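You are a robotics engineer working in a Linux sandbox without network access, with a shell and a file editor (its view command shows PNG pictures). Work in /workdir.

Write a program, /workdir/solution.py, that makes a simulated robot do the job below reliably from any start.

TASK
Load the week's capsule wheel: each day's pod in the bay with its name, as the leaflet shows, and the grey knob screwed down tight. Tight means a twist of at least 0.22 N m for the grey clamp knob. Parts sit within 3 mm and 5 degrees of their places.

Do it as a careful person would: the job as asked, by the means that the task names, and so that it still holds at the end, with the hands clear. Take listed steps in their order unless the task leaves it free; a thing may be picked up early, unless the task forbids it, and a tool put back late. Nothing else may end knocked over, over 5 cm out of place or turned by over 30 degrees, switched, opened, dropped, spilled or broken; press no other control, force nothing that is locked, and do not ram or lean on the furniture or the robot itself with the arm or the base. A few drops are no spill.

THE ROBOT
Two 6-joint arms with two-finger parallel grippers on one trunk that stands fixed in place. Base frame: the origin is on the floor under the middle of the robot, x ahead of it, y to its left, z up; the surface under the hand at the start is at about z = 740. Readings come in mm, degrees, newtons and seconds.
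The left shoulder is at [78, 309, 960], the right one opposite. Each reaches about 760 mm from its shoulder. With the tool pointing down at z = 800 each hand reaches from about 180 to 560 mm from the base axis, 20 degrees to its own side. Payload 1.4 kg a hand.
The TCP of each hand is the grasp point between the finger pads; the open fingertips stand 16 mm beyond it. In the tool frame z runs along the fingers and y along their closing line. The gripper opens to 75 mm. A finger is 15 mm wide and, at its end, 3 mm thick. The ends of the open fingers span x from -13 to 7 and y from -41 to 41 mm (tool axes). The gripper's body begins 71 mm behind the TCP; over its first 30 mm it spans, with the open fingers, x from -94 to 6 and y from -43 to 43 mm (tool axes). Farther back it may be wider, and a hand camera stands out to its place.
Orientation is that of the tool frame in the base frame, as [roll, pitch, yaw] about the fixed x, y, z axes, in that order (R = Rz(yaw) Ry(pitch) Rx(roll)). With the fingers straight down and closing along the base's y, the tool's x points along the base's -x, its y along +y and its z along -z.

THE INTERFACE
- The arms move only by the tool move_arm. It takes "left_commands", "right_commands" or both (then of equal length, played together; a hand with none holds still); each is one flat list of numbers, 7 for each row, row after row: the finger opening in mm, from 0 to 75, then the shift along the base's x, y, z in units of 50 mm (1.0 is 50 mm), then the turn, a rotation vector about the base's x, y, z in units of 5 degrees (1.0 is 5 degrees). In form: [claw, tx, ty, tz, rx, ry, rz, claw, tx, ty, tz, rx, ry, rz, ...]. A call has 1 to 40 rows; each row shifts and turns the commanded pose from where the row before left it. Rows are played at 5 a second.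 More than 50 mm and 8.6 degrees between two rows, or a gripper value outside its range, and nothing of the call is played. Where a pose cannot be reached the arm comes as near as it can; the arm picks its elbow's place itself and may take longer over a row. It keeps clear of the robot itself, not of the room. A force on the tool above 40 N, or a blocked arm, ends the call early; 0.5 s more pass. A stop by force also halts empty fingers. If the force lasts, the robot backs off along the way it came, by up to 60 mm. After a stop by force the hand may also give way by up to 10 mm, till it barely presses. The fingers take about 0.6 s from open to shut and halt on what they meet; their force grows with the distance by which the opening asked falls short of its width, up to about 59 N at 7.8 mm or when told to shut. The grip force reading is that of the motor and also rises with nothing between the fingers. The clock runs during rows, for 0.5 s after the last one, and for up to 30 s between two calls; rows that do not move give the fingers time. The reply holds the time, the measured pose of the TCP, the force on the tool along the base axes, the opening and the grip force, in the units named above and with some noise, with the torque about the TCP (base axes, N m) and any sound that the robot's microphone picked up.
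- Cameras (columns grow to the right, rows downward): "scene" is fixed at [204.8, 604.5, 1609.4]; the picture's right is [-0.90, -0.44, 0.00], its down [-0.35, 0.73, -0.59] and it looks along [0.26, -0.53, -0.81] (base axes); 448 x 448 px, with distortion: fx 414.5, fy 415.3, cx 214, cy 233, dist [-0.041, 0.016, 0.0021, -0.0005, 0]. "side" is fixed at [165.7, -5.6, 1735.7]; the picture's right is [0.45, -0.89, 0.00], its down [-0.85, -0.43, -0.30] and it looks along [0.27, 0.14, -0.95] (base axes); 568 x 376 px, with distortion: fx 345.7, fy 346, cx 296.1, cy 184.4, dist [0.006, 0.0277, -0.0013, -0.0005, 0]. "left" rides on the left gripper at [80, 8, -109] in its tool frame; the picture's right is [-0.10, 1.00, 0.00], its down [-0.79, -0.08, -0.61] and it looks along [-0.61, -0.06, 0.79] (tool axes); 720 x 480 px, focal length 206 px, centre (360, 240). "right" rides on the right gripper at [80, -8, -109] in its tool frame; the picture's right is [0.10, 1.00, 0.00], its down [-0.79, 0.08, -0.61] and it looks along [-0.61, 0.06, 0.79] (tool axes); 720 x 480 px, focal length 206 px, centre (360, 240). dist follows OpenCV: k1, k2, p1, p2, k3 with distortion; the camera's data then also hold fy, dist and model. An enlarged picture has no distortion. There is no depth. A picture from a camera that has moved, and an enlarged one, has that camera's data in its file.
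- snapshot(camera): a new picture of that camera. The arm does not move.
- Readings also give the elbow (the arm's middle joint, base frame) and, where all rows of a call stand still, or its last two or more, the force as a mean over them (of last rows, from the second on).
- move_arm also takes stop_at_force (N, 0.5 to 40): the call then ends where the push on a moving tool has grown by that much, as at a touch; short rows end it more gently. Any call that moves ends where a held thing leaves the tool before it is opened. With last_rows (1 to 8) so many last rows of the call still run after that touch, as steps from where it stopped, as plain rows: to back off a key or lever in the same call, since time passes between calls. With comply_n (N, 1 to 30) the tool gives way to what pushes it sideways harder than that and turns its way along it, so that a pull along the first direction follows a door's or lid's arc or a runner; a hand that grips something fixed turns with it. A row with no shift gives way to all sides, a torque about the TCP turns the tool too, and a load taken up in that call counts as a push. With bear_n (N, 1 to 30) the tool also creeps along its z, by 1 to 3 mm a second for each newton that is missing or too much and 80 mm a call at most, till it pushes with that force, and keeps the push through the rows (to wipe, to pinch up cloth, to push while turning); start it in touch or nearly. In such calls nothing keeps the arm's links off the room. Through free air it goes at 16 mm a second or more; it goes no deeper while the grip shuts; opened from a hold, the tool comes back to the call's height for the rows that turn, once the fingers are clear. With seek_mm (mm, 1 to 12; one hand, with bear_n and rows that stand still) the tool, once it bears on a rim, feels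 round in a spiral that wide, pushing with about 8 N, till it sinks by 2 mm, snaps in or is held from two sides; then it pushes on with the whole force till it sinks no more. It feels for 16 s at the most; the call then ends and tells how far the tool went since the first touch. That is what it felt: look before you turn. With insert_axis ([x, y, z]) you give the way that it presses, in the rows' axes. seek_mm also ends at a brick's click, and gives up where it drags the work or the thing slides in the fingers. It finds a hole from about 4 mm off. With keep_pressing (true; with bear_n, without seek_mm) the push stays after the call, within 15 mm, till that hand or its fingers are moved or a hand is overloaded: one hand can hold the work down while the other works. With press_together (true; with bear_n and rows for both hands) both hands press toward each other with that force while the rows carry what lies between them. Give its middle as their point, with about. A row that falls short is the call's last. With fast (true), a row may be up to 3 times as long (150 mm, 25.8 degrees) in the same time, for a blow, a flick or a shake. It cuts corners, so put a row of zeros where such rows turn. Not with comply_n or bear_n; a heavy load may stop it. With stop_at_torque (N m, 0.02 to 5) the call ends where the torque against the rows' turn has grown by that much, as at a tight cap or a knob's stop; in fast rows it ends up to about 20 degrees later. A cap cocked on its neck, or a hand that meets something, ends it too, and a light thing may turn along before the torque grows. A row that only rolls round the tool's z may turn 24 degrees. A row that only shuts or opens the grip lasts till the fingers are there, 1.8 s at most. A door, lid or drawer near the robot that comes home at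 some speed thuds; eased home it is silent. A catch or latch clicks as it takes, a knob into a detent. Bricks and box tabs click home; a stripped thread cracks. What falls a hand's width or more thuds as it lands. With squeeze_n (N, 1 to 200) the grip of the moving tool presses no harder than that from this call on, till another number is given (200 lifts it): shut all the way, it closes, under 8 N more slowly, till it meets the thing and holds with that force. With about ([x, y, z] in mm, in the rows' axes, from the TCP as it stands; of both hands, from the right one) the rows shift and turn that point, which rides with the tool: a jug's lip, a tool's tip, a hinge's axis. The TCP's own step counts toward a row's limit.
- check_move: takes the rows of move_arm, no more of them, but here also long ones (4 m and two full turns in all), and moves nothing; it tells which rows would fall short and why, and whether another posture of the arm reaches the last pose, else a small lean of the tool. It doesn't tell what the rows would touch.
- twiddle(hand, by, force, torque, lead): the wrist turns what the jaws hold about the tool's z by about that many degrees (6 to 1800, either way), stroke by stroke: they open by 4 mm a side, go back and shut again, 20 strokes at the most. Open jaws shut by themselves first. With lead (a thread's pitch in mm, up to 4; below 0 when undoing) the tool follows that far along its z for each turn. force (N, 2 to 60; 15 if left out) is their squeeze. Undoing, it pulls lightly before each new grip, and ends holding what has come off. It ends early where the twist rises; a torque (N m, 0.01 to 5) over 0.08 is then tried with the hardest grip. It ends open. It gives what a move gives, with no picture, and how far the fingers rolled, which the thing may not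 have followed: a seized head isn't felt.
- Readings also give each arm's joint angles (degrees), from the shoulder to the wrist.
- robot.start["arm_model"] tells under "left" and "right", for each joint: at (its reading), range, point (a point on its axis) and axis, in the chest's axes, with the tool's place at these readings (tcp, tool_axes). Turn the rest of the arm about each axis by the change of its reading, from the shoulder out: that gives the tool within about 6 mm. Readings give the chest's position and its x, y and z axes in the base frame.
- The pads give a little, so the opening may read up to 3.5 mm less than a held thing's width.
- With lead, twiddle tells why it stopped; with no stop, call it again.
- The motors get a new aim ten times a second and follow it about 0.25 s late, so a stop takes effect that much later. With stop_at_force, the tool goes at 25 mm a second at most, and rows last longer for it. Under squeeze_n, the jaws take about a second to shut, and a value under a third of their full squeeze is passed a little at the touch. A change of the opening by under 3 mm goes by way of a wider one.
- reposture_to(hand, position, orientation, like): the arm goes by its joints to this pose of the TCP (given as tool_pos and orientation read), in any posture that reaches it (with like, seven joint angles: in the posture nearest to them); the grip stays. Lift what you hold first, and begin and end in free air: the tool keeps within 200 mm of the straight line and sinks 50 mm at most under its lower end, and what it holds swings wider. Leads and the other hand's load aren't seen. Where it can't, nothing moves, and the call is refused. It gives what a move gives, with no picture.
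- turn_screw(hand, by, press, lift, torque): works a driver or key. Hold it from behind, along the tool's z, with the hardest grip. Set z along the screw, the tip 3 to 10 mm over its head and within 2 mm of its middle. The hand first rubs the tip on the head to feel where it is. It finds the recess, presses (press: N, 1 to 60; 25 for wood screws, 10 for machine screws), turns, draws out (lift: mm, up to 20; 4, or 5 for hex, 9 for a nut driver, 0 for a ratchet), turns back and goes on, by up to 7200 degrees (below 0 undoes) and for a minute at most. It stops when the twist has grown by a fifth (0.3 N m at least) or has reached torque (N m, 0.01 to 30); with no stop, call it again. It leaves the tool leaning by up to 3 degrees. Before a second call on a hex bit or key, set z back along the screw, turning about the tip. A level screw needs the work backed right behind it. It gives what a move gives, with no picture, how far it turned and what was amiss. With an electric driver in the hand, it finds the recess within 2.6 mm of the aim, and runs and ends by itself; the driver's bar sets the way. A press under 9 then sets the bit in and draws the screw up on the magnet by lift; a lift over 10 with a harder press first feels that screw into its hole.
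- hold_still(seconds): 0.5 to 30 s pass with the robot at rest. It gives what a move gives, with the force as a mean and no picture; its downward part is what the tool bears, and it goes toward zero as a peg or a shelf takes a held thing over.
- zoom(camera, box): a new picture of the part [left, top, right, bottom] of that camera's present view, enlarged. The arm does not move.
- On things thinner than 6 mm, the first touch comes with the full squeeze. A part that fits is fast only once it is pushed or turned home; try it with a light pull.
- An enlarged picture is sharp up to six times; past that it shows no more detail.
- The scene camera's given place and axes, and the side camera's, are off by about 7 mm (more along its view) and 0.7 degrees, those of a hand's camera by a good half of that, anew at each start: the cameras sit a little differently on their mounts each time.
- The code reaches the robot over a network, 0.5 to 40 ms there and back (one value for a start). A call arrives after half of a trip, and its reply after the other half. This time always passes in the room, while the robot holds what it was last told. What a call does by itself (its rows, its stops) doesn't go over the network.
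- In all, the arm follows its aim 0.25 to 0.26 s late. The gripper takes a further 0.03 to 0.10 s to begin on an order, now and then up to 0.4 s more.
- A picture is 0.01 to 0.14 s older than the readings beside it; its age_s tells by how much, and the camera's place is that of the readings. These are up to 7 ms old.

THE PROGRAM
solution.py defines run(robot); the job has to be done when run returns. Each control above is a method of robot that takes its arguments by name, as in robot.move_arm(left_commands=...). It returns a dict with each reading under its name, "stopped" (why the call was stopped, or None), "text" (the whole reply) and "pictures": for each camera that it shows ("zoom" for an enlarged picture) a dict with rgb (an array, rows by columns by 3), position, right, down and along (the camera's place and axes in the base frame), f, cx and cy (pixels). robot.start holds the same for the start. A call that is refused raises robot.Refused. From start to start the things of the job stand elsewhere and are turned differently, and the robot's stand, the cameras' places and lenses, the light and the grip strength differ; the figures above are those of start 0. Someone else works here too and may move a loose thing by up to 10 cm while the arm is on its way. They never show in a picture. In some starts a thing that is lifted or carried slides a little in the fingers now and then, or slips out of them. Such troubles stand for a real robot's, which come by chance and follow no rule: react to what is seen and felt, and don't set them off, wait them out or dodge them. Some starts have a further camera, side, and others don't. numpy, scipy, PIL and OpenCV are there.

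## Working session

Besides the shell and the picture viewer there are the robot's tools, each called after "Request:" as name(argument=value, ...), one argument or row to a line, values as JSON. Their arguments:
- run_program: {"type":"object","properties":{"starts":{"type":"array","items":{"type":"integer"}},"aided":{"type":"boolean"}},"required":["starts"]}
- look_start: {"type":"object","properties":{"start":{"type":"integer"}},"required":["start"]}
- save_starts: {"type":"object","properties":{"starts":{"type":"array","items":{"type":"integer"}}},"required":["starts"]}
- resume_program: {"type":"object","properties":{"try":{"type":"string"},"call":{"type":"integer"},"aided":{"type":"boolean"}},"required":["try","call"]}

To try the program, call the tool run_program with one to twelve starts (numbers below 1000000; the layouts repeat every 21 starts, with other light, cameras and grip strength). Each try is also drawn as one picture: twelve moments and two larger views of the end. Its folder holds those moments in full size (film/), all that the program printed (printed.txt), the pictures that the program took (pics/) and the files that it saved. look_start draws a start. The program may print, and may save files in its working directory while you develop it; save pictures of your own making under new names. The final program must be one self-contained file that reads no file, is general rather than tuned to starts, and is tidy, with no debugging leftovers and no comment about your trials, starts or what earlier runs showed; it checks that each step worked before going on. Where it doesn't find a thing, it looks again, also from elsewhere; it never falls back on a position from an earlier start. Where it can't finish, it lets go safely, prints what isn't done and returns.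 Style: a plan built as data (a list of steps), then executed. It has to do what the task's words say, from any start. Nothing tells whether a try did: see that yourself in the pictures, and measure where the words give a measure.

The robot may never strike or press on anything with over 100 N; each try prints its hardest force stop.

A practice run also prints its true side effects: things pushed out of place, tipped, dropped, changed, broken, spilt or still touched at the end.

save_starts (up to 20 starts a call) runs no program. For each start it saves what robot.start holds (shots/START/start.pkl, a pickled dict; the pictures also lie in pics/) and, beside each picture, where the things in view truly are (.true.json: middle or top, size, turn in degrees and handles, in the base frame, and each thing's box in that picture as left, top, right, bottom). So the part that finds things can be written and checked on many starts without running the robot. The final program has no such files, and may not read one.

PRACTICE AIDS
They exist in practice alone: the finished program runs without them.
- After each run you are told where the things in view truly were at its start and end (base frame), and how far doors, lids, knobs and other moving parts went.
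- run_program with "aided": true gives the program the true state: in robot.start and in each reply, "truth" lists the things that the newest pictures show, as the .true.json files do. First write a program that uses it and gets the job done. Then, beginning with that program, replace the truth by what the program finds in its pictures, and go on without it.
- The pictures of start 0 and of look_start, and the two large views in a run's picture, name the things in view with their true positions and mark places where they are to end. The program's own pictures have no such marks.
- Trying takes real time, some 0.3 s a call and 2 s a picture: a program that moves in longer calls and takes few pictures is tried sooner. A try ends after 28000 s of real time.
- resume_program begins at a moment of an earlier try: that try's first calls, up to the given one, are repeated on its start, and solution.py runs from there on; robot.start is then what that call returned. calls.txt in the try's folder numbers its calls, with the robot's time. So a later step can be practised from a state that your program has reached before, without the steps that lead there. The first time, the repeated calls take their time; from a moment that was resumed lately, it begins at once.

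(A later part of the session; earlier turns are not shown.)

View /workdir/v/a.png

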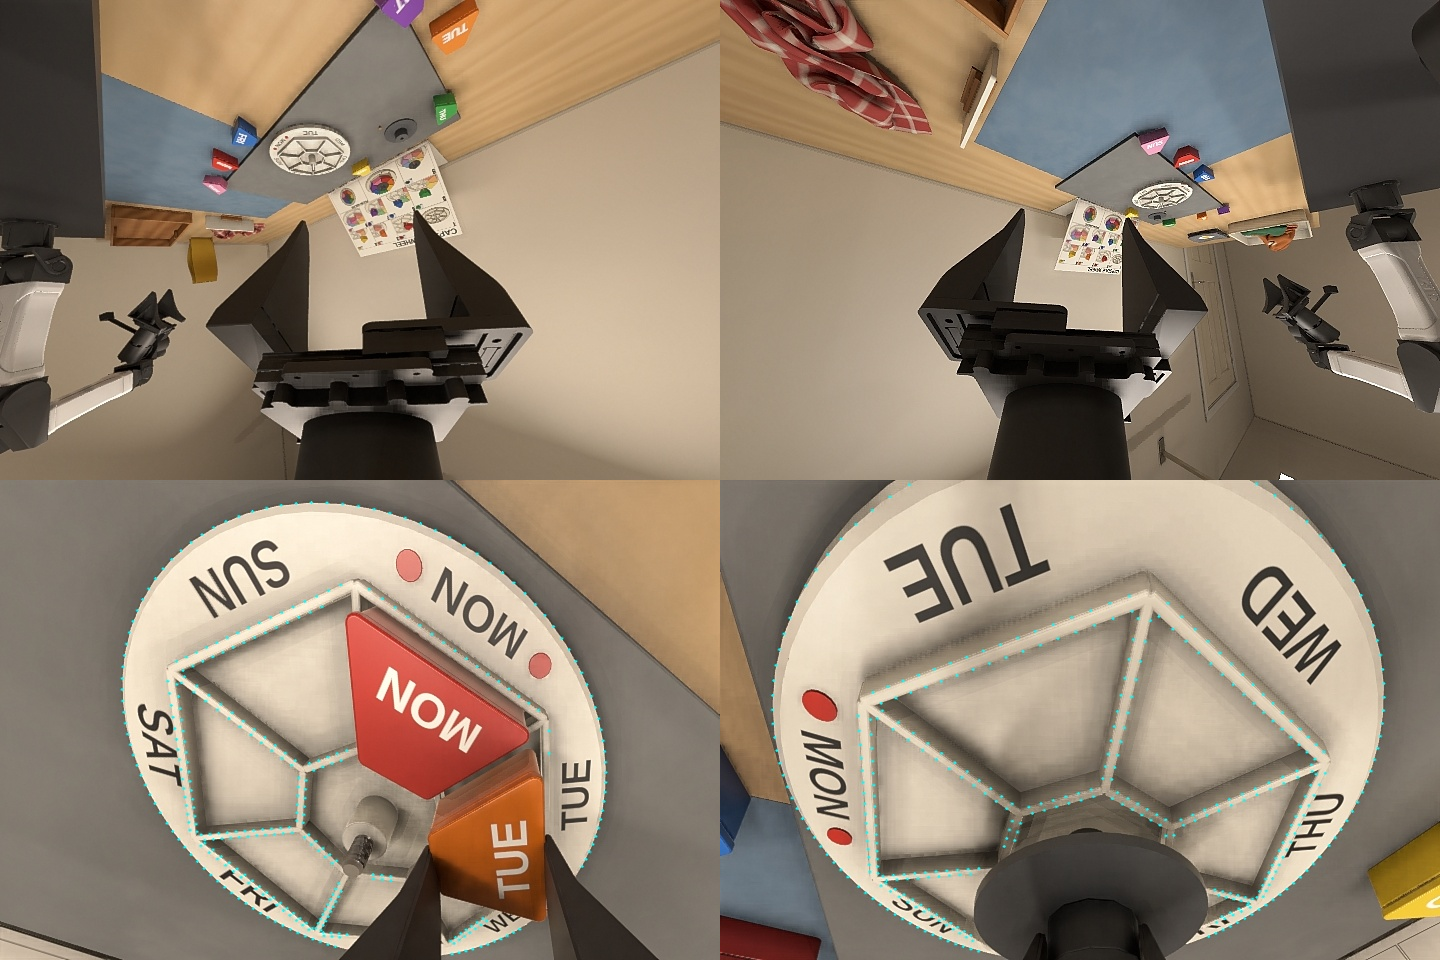

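```bash
cd /workdir; ls; wc -l src/* exp/*; cat src/a_head.py src/b_kin.py src/c_solid.py
```

```text
cal1.py
cal2.py
cal3.py
cal4.py
cal5.py
cal6.py
col1.py
dv.py
exp
fit1.py
mk.py
mont.py
pics
runs
shots
solution.py
src
start0
t_far.py
t_fr.py
t_kin.py
t_plan.py
t_rep.py
tab.py
v
   82 src/a_head.py
   64 src/b_kin.py
   47 src/c_solid.py
  159 src/e_track.py
  188 src/f_parts.py
  199 src/g_arm.py
  120 src/h_plan.py
   46 exp/base0.py
   63 exp/base1.py
   22 exp/e1.py
   21 exp/e2.py
   36 exp/e3.py
   12 exp/e4.py
   12 exp/e5.py
   44 exp/e6.py
   22 exp/e7.py
   31 exp/e8.py
 1168 total
import itertools

import cv2
import numpy as np
from scipy.ndimage import gaussian_filter1d, map_coordinates
from scipy.optimize import least_squares
from scipy.spatial import ConvexHull
from scipy.spatial.transform import Rotation


# ---------------------------------------------------------------- poses (4 x 4, mm, degrees)

def turn(axis, degrees):
    """Rotation matrices about a coordinate axis (0, 1 or 2), for one angle or an array."""
    angle = np.radians(np.asarray(degrees, float))
    i, j = (axis + 1) % 3, (axis + 2) % 3
    out = np.zeros(angle.shape + (3, 3))
    out[..., axis, axis] = 1
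    out[..., i, i] = out[..., j, j] = np.cos(angle)
    out[..., j, i] = np.sin(angle)
    out[..., i, j] = -np.sin(angle)
    return out


def pose(position=(0, 0, 0), rotation=np.eye(3)):
    position = np.asarray(position, float)
    out = np.zeros(np.broadcast_shapes(position.shape[:-1], rotation.shape[:-2]) + (4, 4))
    out[..., :3, :3], out[..., :3, 3], out[..., 3, 3] = rotation, position, 1
    return out


def inv(T):
    back = np.swapaxes(T[..., :3, :3], -1, -2)
    return pose(-(back @ T[..., :3, 3:])[..., 0], back)


def apply(T, points):
    return np.asarray(points, float) @ np.swapaxes(T[..., :3, :3], -1, -2) + (
        T[:3, 3] if T.ndim == 2 else T[..., None, :3, 3])


def shifted(T, shift):
    out = np.array(T)
    out[..., :3, 3] += shift
    return out


def spin(vector):
    return Rotation.from_rotvec(vector, degrees=True).as_matrix()


def gap(a, b):
    """The shift and the rotation vector that take pose a to pose b, as six numbers."""
    twist = Rotation.from_matrix(b[:3, :3] @ a[:3, :3].T).as_rotvec(degrees=True)
    return np.r_[b[:3, 3] - a[:3, 3], twist]


def nudged(T, step):
    """Pose T after the six-number step (see gap)."""
    return pose(T[:3, 3] + step[:3], spin(step[3:]) @ T[:3, :3])


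def motion(step):
    return nudged(np.eye(4), step)


def norm(vector):
    return np.linalg.norm(vector, axis=-1)


def unit(vector):
    return vector / np.maximum(norm(vector), 1e-9)[..., None]


def tilt_of(T):
    return np.degrees(np.arccos(np.clip(T[..., 2, 2], -1, 1)))


def heading_of(T):
    return np.degrees(np.arctan2(T[..., 1, 0], T[..., 0, 0]))


# ---------------------------------------------------------------- the arm's kinematics

class Linkage:
    """Joints: heading, shoulder, elbow, wrist pitch, wrist swing and roll."""

    def __init__(self, model, chest):
        point, at = np.array(model["point"]), np.array(model["at"])
        axis, tool_axes = np.array(model["axis"]), np.array(model["tool_axes"])
        self.base = np.r_[point[0, :2], point[1, 2]] + chest
        self.offset = norm(point[1, :2] - point[0, :2])
        self.upper, self.fore = norm(point[3] - point[1]), norm(point[4] - point[3])
        bend = np.arccos((point[3] - point[1]) @ (point[4] - point[3]) / self.upper / self.fore)
        self.crank = at[3] - np.degrees(bend)
        wrist = point[5] + axis[5] * ((point[6] - point[5]) @ axis[5])
        self.neck = norm(wrist - point[4])
        self.tool = tool_axes @ (np.array(model["tcp"]) - wrist)
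        limits = np.array(model["range"])[[0, 1, 3, 4, 5, 6]]
        limits[0] = -110, 110
        limits[2, 0] = self.crank + 10
        limits[4] -= limits[4].mean()
        self.limits = limits

    def frames(self, q):
        """The shoulder, elbow, wrist pitch and wrist centre points, and the tool's pose."""
        q = np.asarray(q, float)
        heading = turn(2, q[..., 0])
        pitch = q[..., 1] + q[..., 2] + q[..., 3]
        points = [self.base + self.offset * heading[..., 0]]
        for length, angle in ((self.upper, q[..., 1]), (self.fore, q[..., 1] + q[..., 2] - self.crank),
                              (self.neck, pitch)):
            points.append(points[-1] + length * (heading @ turn(1, angle))[..., 2])
        rotation = heading @ turn(1, pitch) @ turn(0, q[..., 4]) @ turn(2, q[..., 5])
        return points, pose(points[-1] + rotation @ self.tool, rotation)

    def forward(self, q):
        return self.frames(q)[1]

    def levers(self, q):
        """The lever of the hand's weight about each joint, in units of 100 mm."""
        heights = apply(self.forward(q + np.r_[np.zeros((1, 6)), np.eye(6)]), [(-40, 0, -110)])[:, 0, 2]
        return np.degrees(heights[0] - heights[1:]) / 100

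    def inverse(self, T, zero=0.0):
        """Joint angles for tool poses, and how many degrees they keep from their limits."""
        wrist = T[..., :3, 3] - T[..., :3, :3] @ self.tool - self.base
        heading = np.degrees(np.arctan2(wrist[..., 1], wrist[..., 0]))
        M = turn(2, -heading) @ T[..., :3, :3]
        pitch = np.arctan2(M[..., 0, 2], M[..., 2, 2]) % (2 * np.pi)
        swing = -np.arcsin(np.clip(M[..., 1, 2], -1, 1))
        roll = np.arctan2(M[..., 1, 0], M[..., 1, 1])
        out = norm(wrist[..., :2]) - self.offset - self.neck * np.sin(pitch)
        up = wrist[..., 2] - self.neck * np.cos(pitch)
        span = np.hypot(out, up)
        cosine = (span ** 2 - self.upper ** 2 - self.fore ** 2) / (2 * self.upper * self.fore)
        bend = np.arccos(np.clip(cosine, -1, 1))
        shoulder = np.arctan2(out, up) - np.arctan2(self.fore * np.sin(bend),
                                                    self.upper + self.fore * np.cos(bend))
        elbow = bend + np.radians(self.crank)
        q = np.degrees(np.stack([np.radians(heading), shoulder, elbow, pitch - shoulder - elbow,
                                 swing, roll], -1)) - zero
        room = np.minimum(q - self.limits[:, 0], self.limits[:, 1] - q).min(-1)
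        return q, room - np.maximum(span - self.upper - self.fore, 0)


# ---------------------------------------------------------------- convex solids

class Solid:
    """A convex body, given by its corners and the planes of its faces."""

    def __init__(self, corners, planes=None):
        self.corners = np.asarray(corners, float)
        if planes is None:
            planes = np.unique(ConvexHull(self.corners).equations.round(5), axis=0)
        self.planes = planes

    def moved(self, T):
        return Solid(apply(T, self.corners), self.planes @ inv(T))

    def distance(self, points):
        """How far points lie outside the body (a lower bound); below zero inside it."""
        return (points @ self.planes[:, :3].T + self.planes[:, 3]).max(-1)

    def hides(self, eye, points, margin=0.0):
        """Whether the body, grown by the margin, lies between the eye and each point."""
        height = self.planes[:, :3] @ eye + self.planes[:, 3] - margin
        rate = (points - eye) @ self.planes[:, :3].T
        crossing = -height / np.where(np.abs(rate) < 1e-9, 1e-9, rate)
        enter = np.where(rate < 0, crossing, 0).max(-1)
        return enter < np.minimum(np.where(rate >= 0, crossing, 1).min(-1), 1)


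def ring(radius, z, count, phase=0.0):
    angle = np.radians(phase + 360 * np.arange(count) / count)
    return np.c_[radius * np.cos(angle), radius * np.sin(angle), np.full(count, float(z))]


def cylinder(radius, low, high, count=16):
    return Solid(np.r_[ring(radius, low, count), ring(radius, high, count)])


def box(low, high):
    return Solid(list(itertools.product(*zip(low, high))))


def along(start, end, spacing, inset=0.0):
    """Evenly spaced points on a segment, kept the inset away from its ends."""
    length = norm(end - start)
    steps = np.linspace(inset, length - inset, max(2, int((length - 2 * inset) / spacing) + 1))
    return start + steps[:, None] * (end - start) / length
```

```bash
cd /workdir; cat src/e_track.py src/f_parts.py
```

```text
# ---------------------------------------------------------------- pictures and edge fitting

class View:
    """One picture as a pinhole view; its camera's stated pose is only roughly right."""

    def __init__(self, picture):
        rgb, self.focal = np.asarray(picture["rgb"], np.uint8), float(picture["f"])
        self.centre = np.array([picture["cx"], picture["cy"]]) - 0.5
        if picture.get("dist") is not None:
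            lens = np.array([[self.focal, 0, self.centre[0]], [0, self.focal, self.centre[1]], [0, 0, 1]])
            rgb = cv2.undistort(rgb, lens, np.asarray(picture["dist"], float))
        self.rgb = rgb.astype(np.float32)
        self.size = np.array(rgb.shape[1::-1])
        axes = np.column_stack([picture["right"], picture["down"], picture["along"]])
        self.stated = pose(picture["position"], Rotation.from_matrix(axes).as_matrix())

    def pixels(self, points):
        return points[..., :2] / np.maximum(points[..., 2:], 1e-3) * self.focal + self.centre

    def rays(self, pixels):
        flat = (np.asarray(pixels, float) - self.centre) / self.focal
        return unit(np.concatenate([flat, np.ones_like(flat[..., :1])], -1))

    def shows(self, points, border=3):
        pixels = self.pixels(points)
        return (points[..., 2] > 5) & ((pixels > border) & (pixels < self.size - 1 - border)).all(-1)

    def colours(self, pixels):
        spots = pixels.astype(np.float32).reshape(len(pixels), -1, 2)
        found = cv2.remap(self.rgb, spots, None, cv2.INTER_LINEAR, borderMode=cv2.BORDER_REPLICATE)
        return found.reshape(pixels.shape[:-1] + (3,))


class Edges:
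    """Sample points on a thing's edges, each with its direction, the side that faces away
    from the face it bounds, and the kind of contrast to expect there."""

    def __init__(self, points, tangents, outwards, kinds):
        self.points = points
        self.tangents = np.broadcast_to(tangents, points.shape)
        self.outwards = np.broadcast_to(outwards, points.shape)
        self.kinds = np.broadcast_to(kinds, len(points))

    def __getitem__(self, keep):
        return Edges(self.points[keep], self.tangents[keep], self.outwards[keep], self.kinds[keep])

    @staticmethod
    def join(parts):
        return Edges(*(np.concatenate([getattr(part, name) for part in parts])
                       for name in ("points", "tangents", "outwards", "kinds")))

    def seen(self, view, T, blockers):
        """Those that the view shows, with the thing at T and the blockers in the camera's frame."""
        points = apply(T, self.points)
        keep = view.shows(points)
        for solid, margin in blockers:
            keep &= ~solid.hides(np.zeros(3), points, margin)
        return self[keep]

    def project(self, view, T):
        """Pixels, outward normals in the picture, and pixels per mm."""
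        points = apply(T, self.points)
        pixels = view.pixels(points)
        tangents = unit(view.pixels(apply(T, self.points + 0.2 * self.tangents)) - pixels)
        normals = tangents[:, ::-1] * [1, -1]
        outwards = view.pixels(apply(T, self.points + 0.2 * self.outwards)) - pixels
        normals *= np.where((normals * outwards).sum(-1) < 0, -1, 1)[:, None]
        return pixels, normals, view.focal / points[:, 2]


DARKER, LIGHTER, EITHER, OUTLINE = range(4)


def edge_strength(view, edges, T, reach, blur):
    """Each sample's evidence of an edge, at steps of pixels along its normal."""
    pixels, normals, scale = edges.project(view, T)
    scale = np.median(scale)
    blur = max(1.0, blur * scale)
    pitch = max(0.5, blur / 2)
    count = int(np.ceil(max(reach * scale, 2.5) / pitch))
    steps = pitch * np.arange(-count - 5, count + 6)
    sideways = np.linspace(-1, 1, 5) * max(1.5, 0.8 * scale)
    spots = (pixels[:, None, None] + steps[:, None, None] * normals[:, None, None]
             + sideways[:, None] * (normals[:, ::-1] * [1, -1])[:, None, None])
    colours = view.colours(spots).mean(2)
    light = colours.mean(-1)
    slope = gaussian_filter1d(light, blur / pitch, axis=1, order=1) / (
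        gaussian_filter1d(light, blur / pitch, axis=1) + 25)
    chroma = colours / (light[..., None] + 15)
    vivid = norm(gaussian_filter1d(chroma, blur / pitch, axis=1, order=1))
    strength = np.choose(edges.kinds[:, None], [-slope, slope, np.abs(slope), vivid + 0.3 * np.abs(slope)])
    return pixels, normals, steps[4:-4], strength[:, 4:-4] * 2.5 * blur / pitch


def match_edges(view, edges, T, reach, blur):
    """Where the picture shows each sample's edge, with a weight from 0 to 1."""
    pixels, normals, steps, strength = edge_strength(view, edges, T, reach, blur)
    inner = strength[:, 1:-1]
    peaks = np.where((inner >= strength[:, :-2]) & (inner > strength[:, 2:]), inner, 0)
    weights = peaks / (peaks + 0.1) * (peaks > 0.025)
    best = (np.sqrt(np.maximum(peaks, 0)) * np.exp(-0.7 * (steps[1:-1] / steps[-1]) ** 2)).argmax(1)
    rows = np.arange(len(best))
    before, at, after = (strength[rows, best + i] for i in range(3))
    between = np.clip(0.5 * (before - after) / np.minimum(before - 2 * at + after, -1e-9), -1, 1)
    offsets = steps[best + 1] + between * (steps[1] - steps[0])
    return pixels + offsets[:, None] * normals, normals, weights[rows, best]


class Fit:
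    """A thing's fitted pose in the camera's frame, the share of its edges that agree with it,
    and the covariance of the pose's error (a step in the thing's own axes)."""

    def __init__(self, T, share=0.0, count=0, covariance=None):
        self.pose, self.share, self.count, self.covariance = T, share, count, covariance


def fit_edges(view, guess, edges_of, blockers, spread, reaches):
    """Refine a pose until the thing's edges lie on the picture's. The spread (six numbers, in
    the thing's own axes) tells how far the guess may be off; each reach is one round's search."""
    T, prior = guess, np.diag(1 / np.square(np.asarray(spread, float)))
    for reach in reaches:
        edges = edges_of(inv(T)[:3, 3]).seen(view, T, blockers)
        if len(edges.points) < 12:
            return Fit(guess)
        found, normals, weights = match_edges(view, edges, T, reach, reach / 8)
        for tolerance in (reach, reach / 2, reach / 3, reach / 4):
            points = apply(T, edges.points)
            scale = view.focal / points[:, 2]
            misses = ((found - view.pixels(points)) * normals).sum(-1)
            pull = np.c_[normals, -(normals * points[:, :2]).sum(-1) / points[:, 2]] * scale[:, None]
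            pull = pull @ T[:3, :3]
            jacobian = np.c_[pull, np.radians(np.cross(edges.points, pull))]
            trust = weights / (1 + (misses / np.maximum(tolerance * scale, 0.8)) ** 2) ** 2
            noise = np.maximum(1.5, 0.3 * reach * scale)
            information = jacobian.T @ (jacobian * (trust / noise ** 2)[:, None]) + prior
            drift = gap(np.eye(4), inv(guess) @ T)
            step = np.linalg.solve(information, jacobian.T @ (trust * misses / noise ** 2) - prior @ drift)
            T = T @ motion(step)
    agree = (weights > 0) & (np.abs(misses) < np.maximum(0.5 * scale, 1.2))
    return Fit(T, agree.mean(), agree.sum(), np.linalg.inv(information))


def best_shift(view, T, edges, shifts, blur):
    """The pose, among T moved by the shifts (own axes), whose edges best meet the picture's."""
    _, normals, scale = edges.project(view, T)
    sigma = max(1.0, blur * np.median(scale))
    light = np.log(cv2.GaussianBlur(view.rgb.mean(-1), (0, 0), sigma) + 25)
    slopes = np.stack(np.gradient(light)[::-1], -1) * 2.5 * sigma
    pixels = view.pixels(apply(T, edges.points + shifts[:, None])).astype(np.float32)
    slope = (cv2.remap(slopes, pixels, None, cv2.INTER_LINEAR) * normals).sum(-1)
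    strength = np.where(edges.kinds == DARKER, -slope, np.where(edges.kinds == LIGHTER, slope, np.abs(slope)))
    return T @ pose(shifts[(strength / (np.abs(strength) + 0.15)).sum(1).argmax()])


def grid(reach, spacing):
    steps = np.arange(-reach, reach + 1e-6, spacing)
    return np.array([(x, y, 0) for x in steps for y in steps])


# ---------------------------------------------------------------- the gripper (tool frame)

PAD = np.array([-3.0, 0.0, 8.0])  # the middle of the part of a finger that grips
WIDE = 75.0
FINGER_SECTIONS = ((16, -7, 2.5), (-13, -31, 7.5), (-62, -73, 28))  # z, back edge's x, thickness
FINGER_FRONT = 6.5
HOUSING = box((-94, -62, -105), (8, 62, -62))


def finger_solids(opening):
    return [Solid([(x, side * (opening / 2 + y), z) for z, back, thickness in sections
                   for x in (back, FINGER_FRONT) for y in (0, thickness)])
            for side in (1, -1) for sections in (FINGER_SECTIONS[:2], FINGER_SECTIONS[1:])]


def gripper_cloud(opening, camera):
    """Points on the fingers, the housing, the wrist and the camera, for clearance checks."""
    levels, backs, thicknesses = np.array(FINGER_SECTIONS[::-1]).T
    points = []
    for z in (16, 9, 2, -6, -14, -24, -36, -49, -62):
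        back, thickness = np.interp(z, levels, backs), np.interp(z, levels, thicknesses)
        points += [(x, side * (opening / 2 + y), z) for x in np.linspace(back, FINGER_FRONT, 4)
                   for side in (1, -1) for y in (0, thickness)]
    points += itertools.product((-94, -60, -26, 8), (-62, -20, 20, 62), (-64, -100))
    wrist = [ring(36, z, 8) + (-44, 0, 0) for z in (-130, -170)]
    lens = camera[:3, 3] + (box((-12, -12, -23), (12, 12, 1)).corners @ camera[:3, :3].T)
    stalk = along(np.array([0, 0, -120.0]), lens.mean(0), 20)
    return np.vstack([points, *wrist, lens, stalk])


def finger_edges(opening):
    """The fingers' outline as the hand's camera sees it."""
    outline = (((6.3, 2.3, 15), (6.3, 7.5, -14), 1, 1.3), ((6.3, 7.5, -14), (6.3, 23.4, -51), 1, 2),
               ((6.3, 0, 15), (-6.7, 0, 15), -1, 1.5), ((-6.7, 0, 15), (-39.9, 1.3, -25), -1, 2))
    parts = []
    for side in (1, -1):
        place = lambda point: (np.array(point) + (0, opening / 2, 0)) * (1, side, 1)
        for start, end, facing, spacing in outline:
            start, end = place(start), place(end)
            parts.append(Edges(along(start, end, spacing, 3), unit(end - start), (0, side * facing, 0), LIGHTER))
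        parts.append(Edges(along(place((5.9, 0, 15)), place((5.9, 2.3, 15)), 0.4, 0.5),
                           (0, 1, 0), (0, 0, 1), LIGHTER))
    return Edges.join(parts)


# ---------------------------------------------------------------- the wheel and its board
# The wheel's frame is the world frame: its origin is on the board under the stud, and
# Monday's bay, marked by two red dots, lies along -x. The week runs clockwise from there.

UP = np.array([0.0, 0.0, 1.0])
BAY_ANGLE = 360 / 7
WHEEL_RADIUS, BAY_FLOOR, WALL_TOP, STUD_TOP = 100.0, 14.0, 22.0, 56.0
BOARD_LOW, BOARD_HIGH, TABLE = np.array([-110, -315]), np.array([210, 315]), -12.0
POST = [cylinder(9, 0, 38, 8), cylinder(4.2, 0, STUD_TOP, 8)]
FURNITURE = [box((-1000, -1500, -100), (1000, 1500, TABLE)),
             box((*BOARD_LOW, TABLE), (*BOARD_HIGH, 0)),
             cylinder(WHEEL_RADIUS + 1, 0, BAY_FLOOR),
             Solid(np.r_[ring(84, 0, 7), ring(84, WALL_TOP, 7)]),
             *POST,
             cylinder(5, 0, 6, 6).moved(pose((70, 170, 0))),  # the brass pin
             Solid([(x, y, z) for y in (-330, 330) for x, z in ((222, TABLE), (700, TABLE), (400, 330))])]  # leaflet


def wall_edges():
    inner, outer = (ring(apothem / np.cos(np.pi / 7), WALL_TOP, 7) for apothem in (29.9, 74))
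    parts = []
    for i in range(7):
        for start, end in ((inner[i], inner[i - 1]), (outer[i], outer[i - 1]), (inner[i], outer[i])):
            tangent = unit(end - start)
            for outward in (np.cross(tangent, UP), np.cross(UP, tangent)):
                parts.append(Edges(along(start, end, 4, 4) + 1.4 * outward, tangent, outward, DARKER))
    return Edges.join(parts)


WALL_EDGES = wall_edges()


def wheel_edges(eye):
    """The tops of the bays' walls and the chamfered rim."""
    outward = ring(1, 0, 140)
    sight = eye - ring(WHEEL_RADIUS, BAY_FLOOR, 140)
    chamfer_hidden = -(sight * outward).sum(-1) > sight[:, 2]
    rim = np.where(chamfer_hidden[:, None], (WHEEL_RADIUS - 2) * outward + BAY_FLOOR * UP,
                   WHEEL_RADIUS * outward + (BAY_FLOOR - 2) * UP)
    return Edges.join([WALL_EDGES, Edges(rim, np.cross(UP, outward), outward, DARKER)])


# ---------------------------------------------------------------- the loose parts

class Grips:
    """Ways to hold a part: the tool's pose in the part's frame, the width held, and a cost."""

    def __init__(self, families):
        poses, widths, costs = [], [], []
        for closing, zero, width, cost, pad_at in families:
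            for sign, pitch in itertools.product((1, -1), range(0, 360, 5)):
                approach = spin(pitch * np.array(closing)) @ zero
                across = sign * np.array(closing)
                rotation = np.column_stack([np.cross(across, approach), across, approach])
                poses.append(pose(pad_at(approach) - rotation @ PAD, rotation))
                widths.append(width)
                costs.append(cost)
        self.poses, self.widths, self.costs = np.array(poses), np.array(widths), np.array(costs)


class Pod:
    """Origin in the middle, x toward the long face, z toward the lid with the day's name."""

    HALF = 14.0
    PLAN = np.array([(20, -32.4, 0), (20, 32.4, 0), (-20, 13.15, 0), (-20, -13.15, 0)])
    SIDES = unit(np.roll(PLAN, -1, 0) - PLAN)
    NORMALS = np.cross(SIDES, UP)
    solids = [Solid(np.r_[PLAN + HALF * UP, PLAN - HALF * UP])]
    cloud = np.vstack([along(a, b, 9) + z * UP for a, b in zip(PLAN, np.roll(PLAN, -1, 0)) for z in (-14, 14)])
    radius = 40.0
    rests = [np.eye(3), turn(0, 180), turn(1, 90), *(turn(1, 90) @ turn(2, s * (90 + BAY_ANGLE / 2)) for s in (1, -1))]

    def __init__(self, day, index, hue, hue_spread, saturation):
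        self.name, self.hue, self.hue_spread, self.saturation = day + " pod", hue, hue_spread, saturation
        self.goal = pose(rotation=turn(2, 180 - index * BAY_ANGLE)) @ pose((52, 0, BAY_FLOOR + self.HALF))
        self.pose, self.placed = None, False

    @classmethod
    def edges(cls, eye):
        """The outline and the creases of the rounded prism; its body is a little inside its lid."""
        parts = []

        def add(start, end, first, second, rounding, inset, spacing):
            tangent, corner = unit(end - start), (first + second) / (1 + first @ second)
            points = along(start, end, spacing, 2 + rounding) - rounding * corner - inset
            sight = unit(eye - points.mean(0))
            if (first @ sight) * (second @ sight) < 0:
                outward = unit(np.cross(tangent, sight))
                outward *= np.sign(outward @ corner)
                parts.append(Edges(points + rounding * outward, tangent, outward, OUTLINE))
            elif first[2] > 0 and min(first @ sight, second @ sight) > 0.2:
                parts.append(Edges(points + rounding * unit(corner), tangent, second - first, EITHER)[::2])

        for i, (start, normal) in enumerate(zip(cls.PLAN, cls.NORMALS)):
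            end, before, lift = cls.PLAN[(i + 1) % 4], cls.NORMALS[i - 1], cls.HALF * UP
            add(start + lift, end + lift, UP, normal, 1.0, 0, 2)
            add(start - lift, end - lift, -UP, normal, 2.3, 0.5 * normal, 2)
            add(start - 15 * UP, start + 13 * UP, before, normal, 3.2, 0.5 * (before + normal) / (1 + before @ normal), 1.5)
        return Edges.join(parts)


def pod_grips():
    """Across the parallel faces, across lid and base, or across a slanted face and the far corner."""
    high = lambda approach: -approach[2] * (19 - 11 * approach[2] ** 2) * UP
    families = [((1, 0, 0), -UP, 40, 0.0, lambda approach: high(approach) - 6 * approach * (0, 1, 0)),
                ((0, 0, 1), (1, 0, 0), 28, 0.3, lambda approach: (3, 0, 0) - 11 * approach)]
    for normal, corner in ((Pod.NORMALS[1], Pod.PLAN[0]), (Pod.NORMALS[3], Pod.PLAN[1])):
        middle = 0.94 * corner + 28 * normal
        families.append((normal, -UP, 57, 0.4, lambda approach, at=middle: at + high(approach)))
    return Grips(families)


Pod.grips = pod_grips()


class Knob:
    """Origin in the middle of the underside; a wide flange below a hub with a threaded hole."""

    FLANGE, HUB, TOP = 4.0, 15.25, 22.0
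    name, radius = "clamp knob", 40.0
    solids = [cylinder(40, 0, FLANGE), cylinder(15.5, 0, TOP, 12)]
    cloud = np.r_[ring(40, 0, 24), ring(22, 0, 12), ring(15.5, TOP, 12)]
    rests = [np.eye(3)]
    goal = pose((0, 0, STUD_TOP))
    grips = Grips([(turn(2, heading)[1], -UP, 30, 0.0, lambda approach: (18 - 3 * (1 + approach[2])) * UP)
                   for heading in range(0, 180, 15)])

    def __init__(self):
        self.pose, self.placed = None, False

    @classmethod
    def edges(cls, eye):
        outward = ring(1, 0, 96)
        tangents, parts = np.cross(UP, outward), []
        for radius, z, stride in ((cls.radius, cls.FLANGE, 1), (cls.HUB, cls.TOP, 2)):
            points = radius * outward + z * UP
            side_seen = (unit(eye - points) * outward).sum(-1) > 0.15
            parts.append(Edges(points, tangents, outward, np.where(side_seen, DARKER, OUTLINE))[::stride])
        parts[0] = parts[0][~cls.solids[1].hides(eye, parts[0].points, 1)]
        parts.append(Edges(4.1 * outward + cls.TOP * UP, tangents, -outward, DARKER)[::4])
        return Edges.join(parts)
```

```bash
cd /workdir; cat src/g_arm.py src/h_plan.py
```

```text
# ---------------------------------------------------------------- an arm with its camera

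class Setback(Exception):
    """A step did not work out; the job looks again and starts that part anew."""


class Arm:
    """The joints' readings are off by degrees, so every look at the wheel refines a model of
    those errors (a Kalman filter). The poses that go in and out are true ones, in the world."""

    BASE, ZERO, SAG, TOOL, SLACK = (slice(6 * i, 6 * i + 6) for i in range(5))
    DOUBT = np.array([(40, 40, 12, 0.3, 0.3, 6), (1.5,) * 6, (0, 0.1, 0.1, 0.25, 0.2, 0),
                      (1.5, 1.5, 1.5, 0.5, 0.5, 0.5), (0.15, 0.06, 0.08, 0.1, 0.12, 0.1)]).ravel()
    USUAL_SAG = (0, 0.15, 0.15, 0.45, 0.3, 0)
    DRAG = np.array([0.14, 0.35, 0.3, 0.25, 0.25, 0.22])  # how far a moving joint trails its aim

    def __init__(self, robot, side):
        self.robot, self.side, self.reply = robot, side, robot.start
        self.linkage = Linkage(robot.start["arm_model"][side], np.array(robot.start["chest position"]))
        self.wide = View(robot.start["pictures"][side])
        self.mount = inv(self.read) @ self.wide.stated
        self.aim, self.claw = self.read, WIDE
        self.base = np.eye(4)
        self.errors, self.doubt = np.zeros(30), np.diag(self.DOUBT ** 2)
        self.errors[self.SAG] = self.USUAL_SAG
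        self.last_looked = self.joints

    def reading(self, name):
        return np.asarray(self.reply[f"{self.side}_{name}"], float)

    @property
    def read(self):
        rotation = Rotation.from_euler("xyz", self.reading("orientation"), degrees=True)
        return pose(self.reading("tool_pos"), rotation.as_matrix())

    @property
    def joints(self):
        return self.linkage.inverse(self.read)[0]

    @property
    def width(self):
        return float(self.reading("grip_width"))

    @property
    def pose(self):
        return self.truly(self.joints, self.errors)

    @property
    def camera(self):
        return self.pose @ self.mount

    # The model of the errors

    def slack_left(self, q):
        return np.exp(-np.abs(q - self.last_looked) / 8)

    def bend(self, q, errors):
        return errors[self.ZERO] + errors[self.SAG] * self.linkage.levers(q) + errors[self.SLACK] * self.slack_left(q)

    def truly(self, q, errors):
        tool = self.linkage.forward(q + self.bend(q, errors))
        return motion(errors[self.BASE]) @ self.base @ tool @ motion(errors[self.TOOL])

    def own(self, T):
        return inv(motion(self.errors[self.BASE]) @ self.base) @ T @ inv(motion(self.errors[self.TOOL]))

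    def room(self, T):
        return self.linkage.inverse(self.own(T), self.errors[self.ZERO])[1]

    def joints_for(self, T):
        q = true = self.linkage.inverse(self.own(T))[0]
        for _ in range(3):
            q = true - self.bend(q, self.errors)
        return q

    def learn(self, wheel):
        """Take in a fit of the wheel, made from where the arm stands now."""
        q, kept = self.joints, np.ones(30)
        kept[self.SLACK] = self.slack_left(q)
        self.last_looked, self.errors = q, self.errors * kept
        self.doubt = self.doubt * np.outer(kept, kept) + np.diag((1 - kept ** 2) * self.DOUBT ** 2)
        self.doubt[self.SLACK, self.SLACK] += 0.05 ** 2 * np.eye(6)
        noise = wheel.covariance + np.diag(np.square([0.1, 0.1, 0.2, 0.08, 0.08, 0.05]))
        miss_of = lambda errors: gap(np.eye(4), self.truly(q, errors) @ self.mount @ wheel.pose)
        errors = self.errors
        for _ in range(3):
            miss = miss_of(errors)
            jacobian = np.array([miss_of(errors + 0.01 * step) - miss for step in np.eye(30)]).T / 0.01
            gain = self.doubt @ jacobian.T @ np.linalg.inv(jacobian @ self.doubt @ jacobian.T + noise)
            errors = self.errors - gain @ (miss + jacobian @ (self.errors - errors))
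        self.errors, self.doubt = errors, self.doubt - gain @ jacobian @ self.doubt

    # Moving

    def play(self, aims, still=1, **options):
        """Command these poses, one a row; returns why the arm stopped early, if it did."""
        aims = [*aims, *[aims[-1] if len(aims) else self.aim] * still]
        for first in range(0, len(aims), 40):
            chunk = aims[first:first + 40]
            steps = np.array([gap(a, b) for a, b in zip([self.aim, *chunk], chunk)])
            rows = np.c_[np.full(len(chunk), self.claw), steps[:, :3] / 50, steps[:, 3:] / 5]
            self.reply = self.robot.move_arm(**{f"{self.side}_commands": rows.ravel().tolist()}, **options)
            if self.reply["stopped"]:
                passed = [nudged(start, step * part) for start, step in zip([self.aim, *chunk], steps)
                          for part in np.linspace(0, 1, 11)]
                self.aim = min(passed, key=lambda T: norm(gap(T, self.read) * (1, 1, 1, 2, 2, 2)))
                return self.reply["stopped"]
            self.aim = chunk[-1]

    def follow(self, path, stride, **options):
        """Go through the joint angles of a path, by at most the stride (mm) a row, easing in and out."""
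        path = np.array([self.linkage.inverse(self.aim)[0], *path])
        fine = np.concatenate([np.linspace(a, b, 20, endpoint=False) for a, b in zip(path, path[1:])] + [path[-1:]])
        poses = self.linkage.forward(fine)
        steps = np.array([gap(a, b) for a, b in zip(poses, poses[1:])])
        rows = np.r_[0, np.cumsum(np.maximum(norm(steps[:, :3]) / stride, norm(steps[:, 3:]) / min(stride, 7.8)))]
        count = int(np.ceil(rows[-1])) + (rows[-1] > 1.5) + (rows[-1] == 0)
        pace = np.ones(count)
        pace[[0, -1]] = 0.5
        marks = rows[-1] * np.cumsum(pace) / pace.sum()
        return self.play(self.linkage.forward(np.stack([np.interp(marks, rows, q) for q in fine.T], -1)), **options)

    def led(self, goal):
        """The joints' aim that brings them to the goal against their friction."""
        way, lead = goal - self.joints, self.linkage.inverse(self.aim)[0] - self.joints
        sliding = np.minimum(np.abs(way) / 0.4, 1)
        return goal + sliding * np.sign(way) * self.DRAG + (1 - sliding) * np.clip(lead, -self.DRAG, self.DRAG)

    def glide(self, T, stride=15.0, **options):
        """Take the tool to T along a straight line."""
        start, whole = self.pose, gap(self.pose, T)
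        count = int(max(norm(whole[:3]) / 15, norm(whole[3:]) / 10)) + 1
        path = [self.joints_for(nudged(start, whole * i / count)) for i in range(1, count + 1)]
        lead = self.led(path[-1]) - path[-1]
        return self.follow(np.array(path) + lead, stride, **options)

    def nudge(self, step, stride=5.0, **options):
        """Change the aim by a small step, given in the world's axes."""
        change = self.joints_for(nudged(self.pose, step)) - self.joints
        return self.follow([self.linkage.inverse(self.aim)[0] + change], stride, **options)

    def settle(self, T, within=1.0):
        """Correct what friction left over, by the readings alone."""
        for _ in range(3):
            miss = gap(self.pose, T)
            if max(norm(miss[:2]), abs(miss[2]) / 2.5, norm(miss[3:])) < within:
                return
            self.nudge(0.85 * miss, still=0)

    def lower(self, T, rise, lead=None):
        """Come down to T from above, every joint from one side, so that friction leaves much the
        same error each time. Returns the lead that would have cancelled this time's error."""
        top, goal = self.joints_for(shifted(T, rise * UP)), self.joints_for(T)
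        idle = np.abs(goal - top) < 1.2
        if lead is None:
            lead = np.where(idle, 1, np.sign(goal - top)) * self.DRAG
        run_up = top - idle * np.sign(lead) * 4 * self.DRAG
        above = self.joints_for(shifted(self.pose, max(T[2, 3] + rise - self.pose[2, 3], 0) * UP))
        self.stop_check(self.follow([above, run_up], 12, still=0))
        self.stop_check(self.follow([top + lead, goal + lead], 4))
        return np.sign(lead) * np.clip(np.sign(lead) * (lead + 0.8 * (goal - self.joints)), 0.01, 4 * self.DRAG)

    def stop_check(self, why):
        if why:
            raise Setback(why)

    def set_claw(self, opening, **options):
        self.claw = float(opening)
        return self.play([], **options)

    # Looking

    def blockers(self):
        """The hand's own parts in its camera's frame, each with a margin."""
        return [(solid.moved(inv(self.mount)), 2.0) for solid in (*finger_solids(self.width), HOUSING)]

    def snapshot(self):
        return View(self.robot.snapshot(camera=self.side)["pictures"][self.side])

    def zoom(self, points):
        """An enlarged picture that holds these points of the world."""
        pixels = np.clip(self.wide.pixels(apply(inv(self.camera), points)), 0, self.wide.size)
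        low, high = pixels.min(0), pixels.max(0)
        half = self.wide.size * np.clip(((high - low) / self.wide.size).max(), 1 / 6, 1) / 2
        middle = np.clip((low + high) / 2, half, self.wide.size - half)
        reply = self.robot.zoom(camera=self.side, box=np.r_[middle - half, middle + half].tolist())
        return View(reply["pictures"]["zoom"])

    def find_fingers(self):
        """Learn where the camera sits on the hand, from how it sees the open fingers."""
        edges, guess = finger_edges(self.width), inv(self.mount)
        shifts = np.array(list(itertools.product(range(-12, 13, 2), range(-8, 9), range(-12, 13, 2))), float)
        fit = fit_edges(self.wide, best_shift(self.wide, guess, edges, shifts, 1.0), lambda eye: edges, [],
                        (8, 8, 8, 0.4, 0.4, 0.4), (3, 2, 1.5, 1))
        if fit.share > 0.6:
            self.mount = inv(fit.pose)
        return fit.share > 0.6


# ---------------------------------------------------------------- planning a part's way home

HOVER = 40.0


def clearance(poses, cloud, solids):
    """For each pose, how far the cloud of points stays from the solids."""
    points = apply(poses, cloud)
    return np.min([solid.distance(points).min(-1) for solid in solids], axis=0)


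def resting(part, rotation, spot):
    """The part's pose when it stands, so turned, on a spot of the board or the table."""
    return pose(np.asarray(spot) - (part.cloud @ rotation.T)[:, 2].min() * UP, rotation)


def way_in(tool):
    """The direction in which open fingers come and go: upward, but between their own planes."""
    closing = tool[..., :3, 1]
    return unit(UP - closing * closing[..., 2:])


def opening_for(width, room):
    return np.minimum(width + 2 * room, WIDE)


class Transfer:
    """One pick and place: the arm, the grip's number, and where the part goes."""

    def __init__(self, arm, grip, target, final):
        self.arm, self.grip, self.target, self.final = arm, grip, target, final


class Planner:
    """Finds the cheapest chain of transfers from a part's place to its goal. Between two
    transfers the part stands on a free spot, where either arm can take it anew."""

    PICK_ROOM, PLACE_ROOM = 9.0, 4.0  # gap beside the part for each open finger

    def __init__(self, arms, part, obstacles):
        self.arms, self.part, self.obstacles, self.grips = arms, part, obstacles, part.grips

    def spots(self):
        on_board = [(x, y, 0) for x in (-65, -20, 25, 70) for y in range(-270, 271, 30)]
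        on_table = [(BOARD_LOW[0] - 55, y, TABLE) for y in range(-270, 271, 45)]
        spots = np.array(on_board + on_table, float)
        room = clearance(pose(spots + 3 * UP), np.zeros((1, 3)), self.obstacles[2:]) - self.part.radius
        chosen = []
        for i in np.argsort(norm(spots[:, :2] + (60, 0)) - 2 * np.minimum(room, 45)):
            if room[i] > 14 and all(norm(spots[i] - spot) > 65 for spot in chosen):
                chosen.append(spots[i])
        return chosen[:10]

    def goals(self):
        """The goal, and for a pod beyond the reach of an upright hand the goal with its outer edge raised."""
        if isinstance(self.part, Knob):
            return self.part.goal[None], np.zeros(1)
        leans = np.arange(0, 25, 4)
        hinge = pose((-20, 0, -Pod.HALF))
        return self.part.goal @ hinge @ pose(rotation=turn(1, -leans)) @ inv(hinge), 0.25 * leans

    def reach_costs(self, arm, places):
        """The cost of each grip at each place, by the hand's slant and the joints' room."""
        tools = places[:, None] @ self.grips.poses
        slant, askew = 180 - tilt_of(tools), np.degrees(np.arcsin(np.abs(tools[..., 2, 1])))
        likely = (slant < 62) & (askew < 40)
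        room = np.minimum(arm.room(tools[likely]), arm.room(shifted(tools[likely], HOVER * UP)) + 1)
        costs = np.full(likely.shape, np.inf)
        costs[likely] = np.where(room > 2, 0.06 * np.maximum(10 - room, 0), np.inf)
        return costs + 0.5 + (slant / 55) ** 2 + (askew / 40) ** 2 + self.grips.costs / 2

    def clutter_costs(self, arm, place, grips, room, final):
        """The cost of how closely the hand passes other things, for some grips at one place."""
        tools, costs = place @ self.grips.poses[grips], np.empty(len(grips))
        for width in np.unique(self.grips.widths[grips]):
            same = self.grips.widths[grips] == width
            cloud = gripper_cloud(opening_for(width, room), arm.mount)
            free = np.min([clearance(shifted(tools[same], lift * way_in(tools[same])), cloud, self.obstacles)
                           for lift in (0, 15)], axis=0)
            own = clearance(tools[same], cloud, [solid.moved(place) for solid in self.part.solids])
            costs[same] = np.where(np.minimum(free, own) > 0.5, (np.maximum((3.5 if final else 8) - free, 0) / 5) ** 2, np.inf)
        if final and isinstance(self.part, Pod):
            costs[self.grips.costs[grips] > 0] = np.inf
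        return costs

    def route(self, handicap=0.0):
        """The transfers in order, or an empty list if there is no way."""
        part = self.part
        rests = part.rests[:1] if tilt_of(part.pose) < 45 else part.rests
        yaws = (0,) if isinstance(part, Knob) else range(0, 360, 30)
        stands = [resting(part, turn(2, yaw) @ rest, spot) for spot in self.spots() for rest in rests for yaw in yaws]
        goals, leaning = self.goals()
        places = np.array([part.pose, *stands, *goals])
        first_goal = len(stands) + 1
        costs = np.stack([self.reach_costs(arm, places) for arm in self.arms], 1)
        costs[0] += handicap
        checked = set()
        while True:
            remaining = np.r_[np.full(first_goal, np.inf), leaning]
            for _ in range(4):
                onward = (costs[1:] + remaining[1:, None, None]).min(0)
                remaining[:first_goal] = (costs[:first_goal] + onward).min((1, 2))
            if np.isinf(remaining[0]):
                return []
            transfers, visits, at = [], set(), 0
            while at < first_goal and len(transfers) < 5:
                hand, grip = np.unravel_index((costs[at] + onward).argmin(), onward.shape)
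                to = 1 + (costs[1:, hand, grip] + remaining[1:]).argmin()
                transfers.append(Transfer(self.arms[hand], grip, places[to], to >= first_goal))
                visits |= {(at, hand), (to, hand)}
                at = to
            if visits <= checked:
                return transfers
            for at, hand in visits - checked:
                grips, final = np.flatnonzero(np.isfinite(costs[at, hand])), at >= first_goal
                room = self.PLACE_ROOM if final else self.PICK_ROOM
                costs[at, hand, grips] += self.clutter_costs(self.arms[hand], places[at], grips, room, final)
            checked |= visits
```

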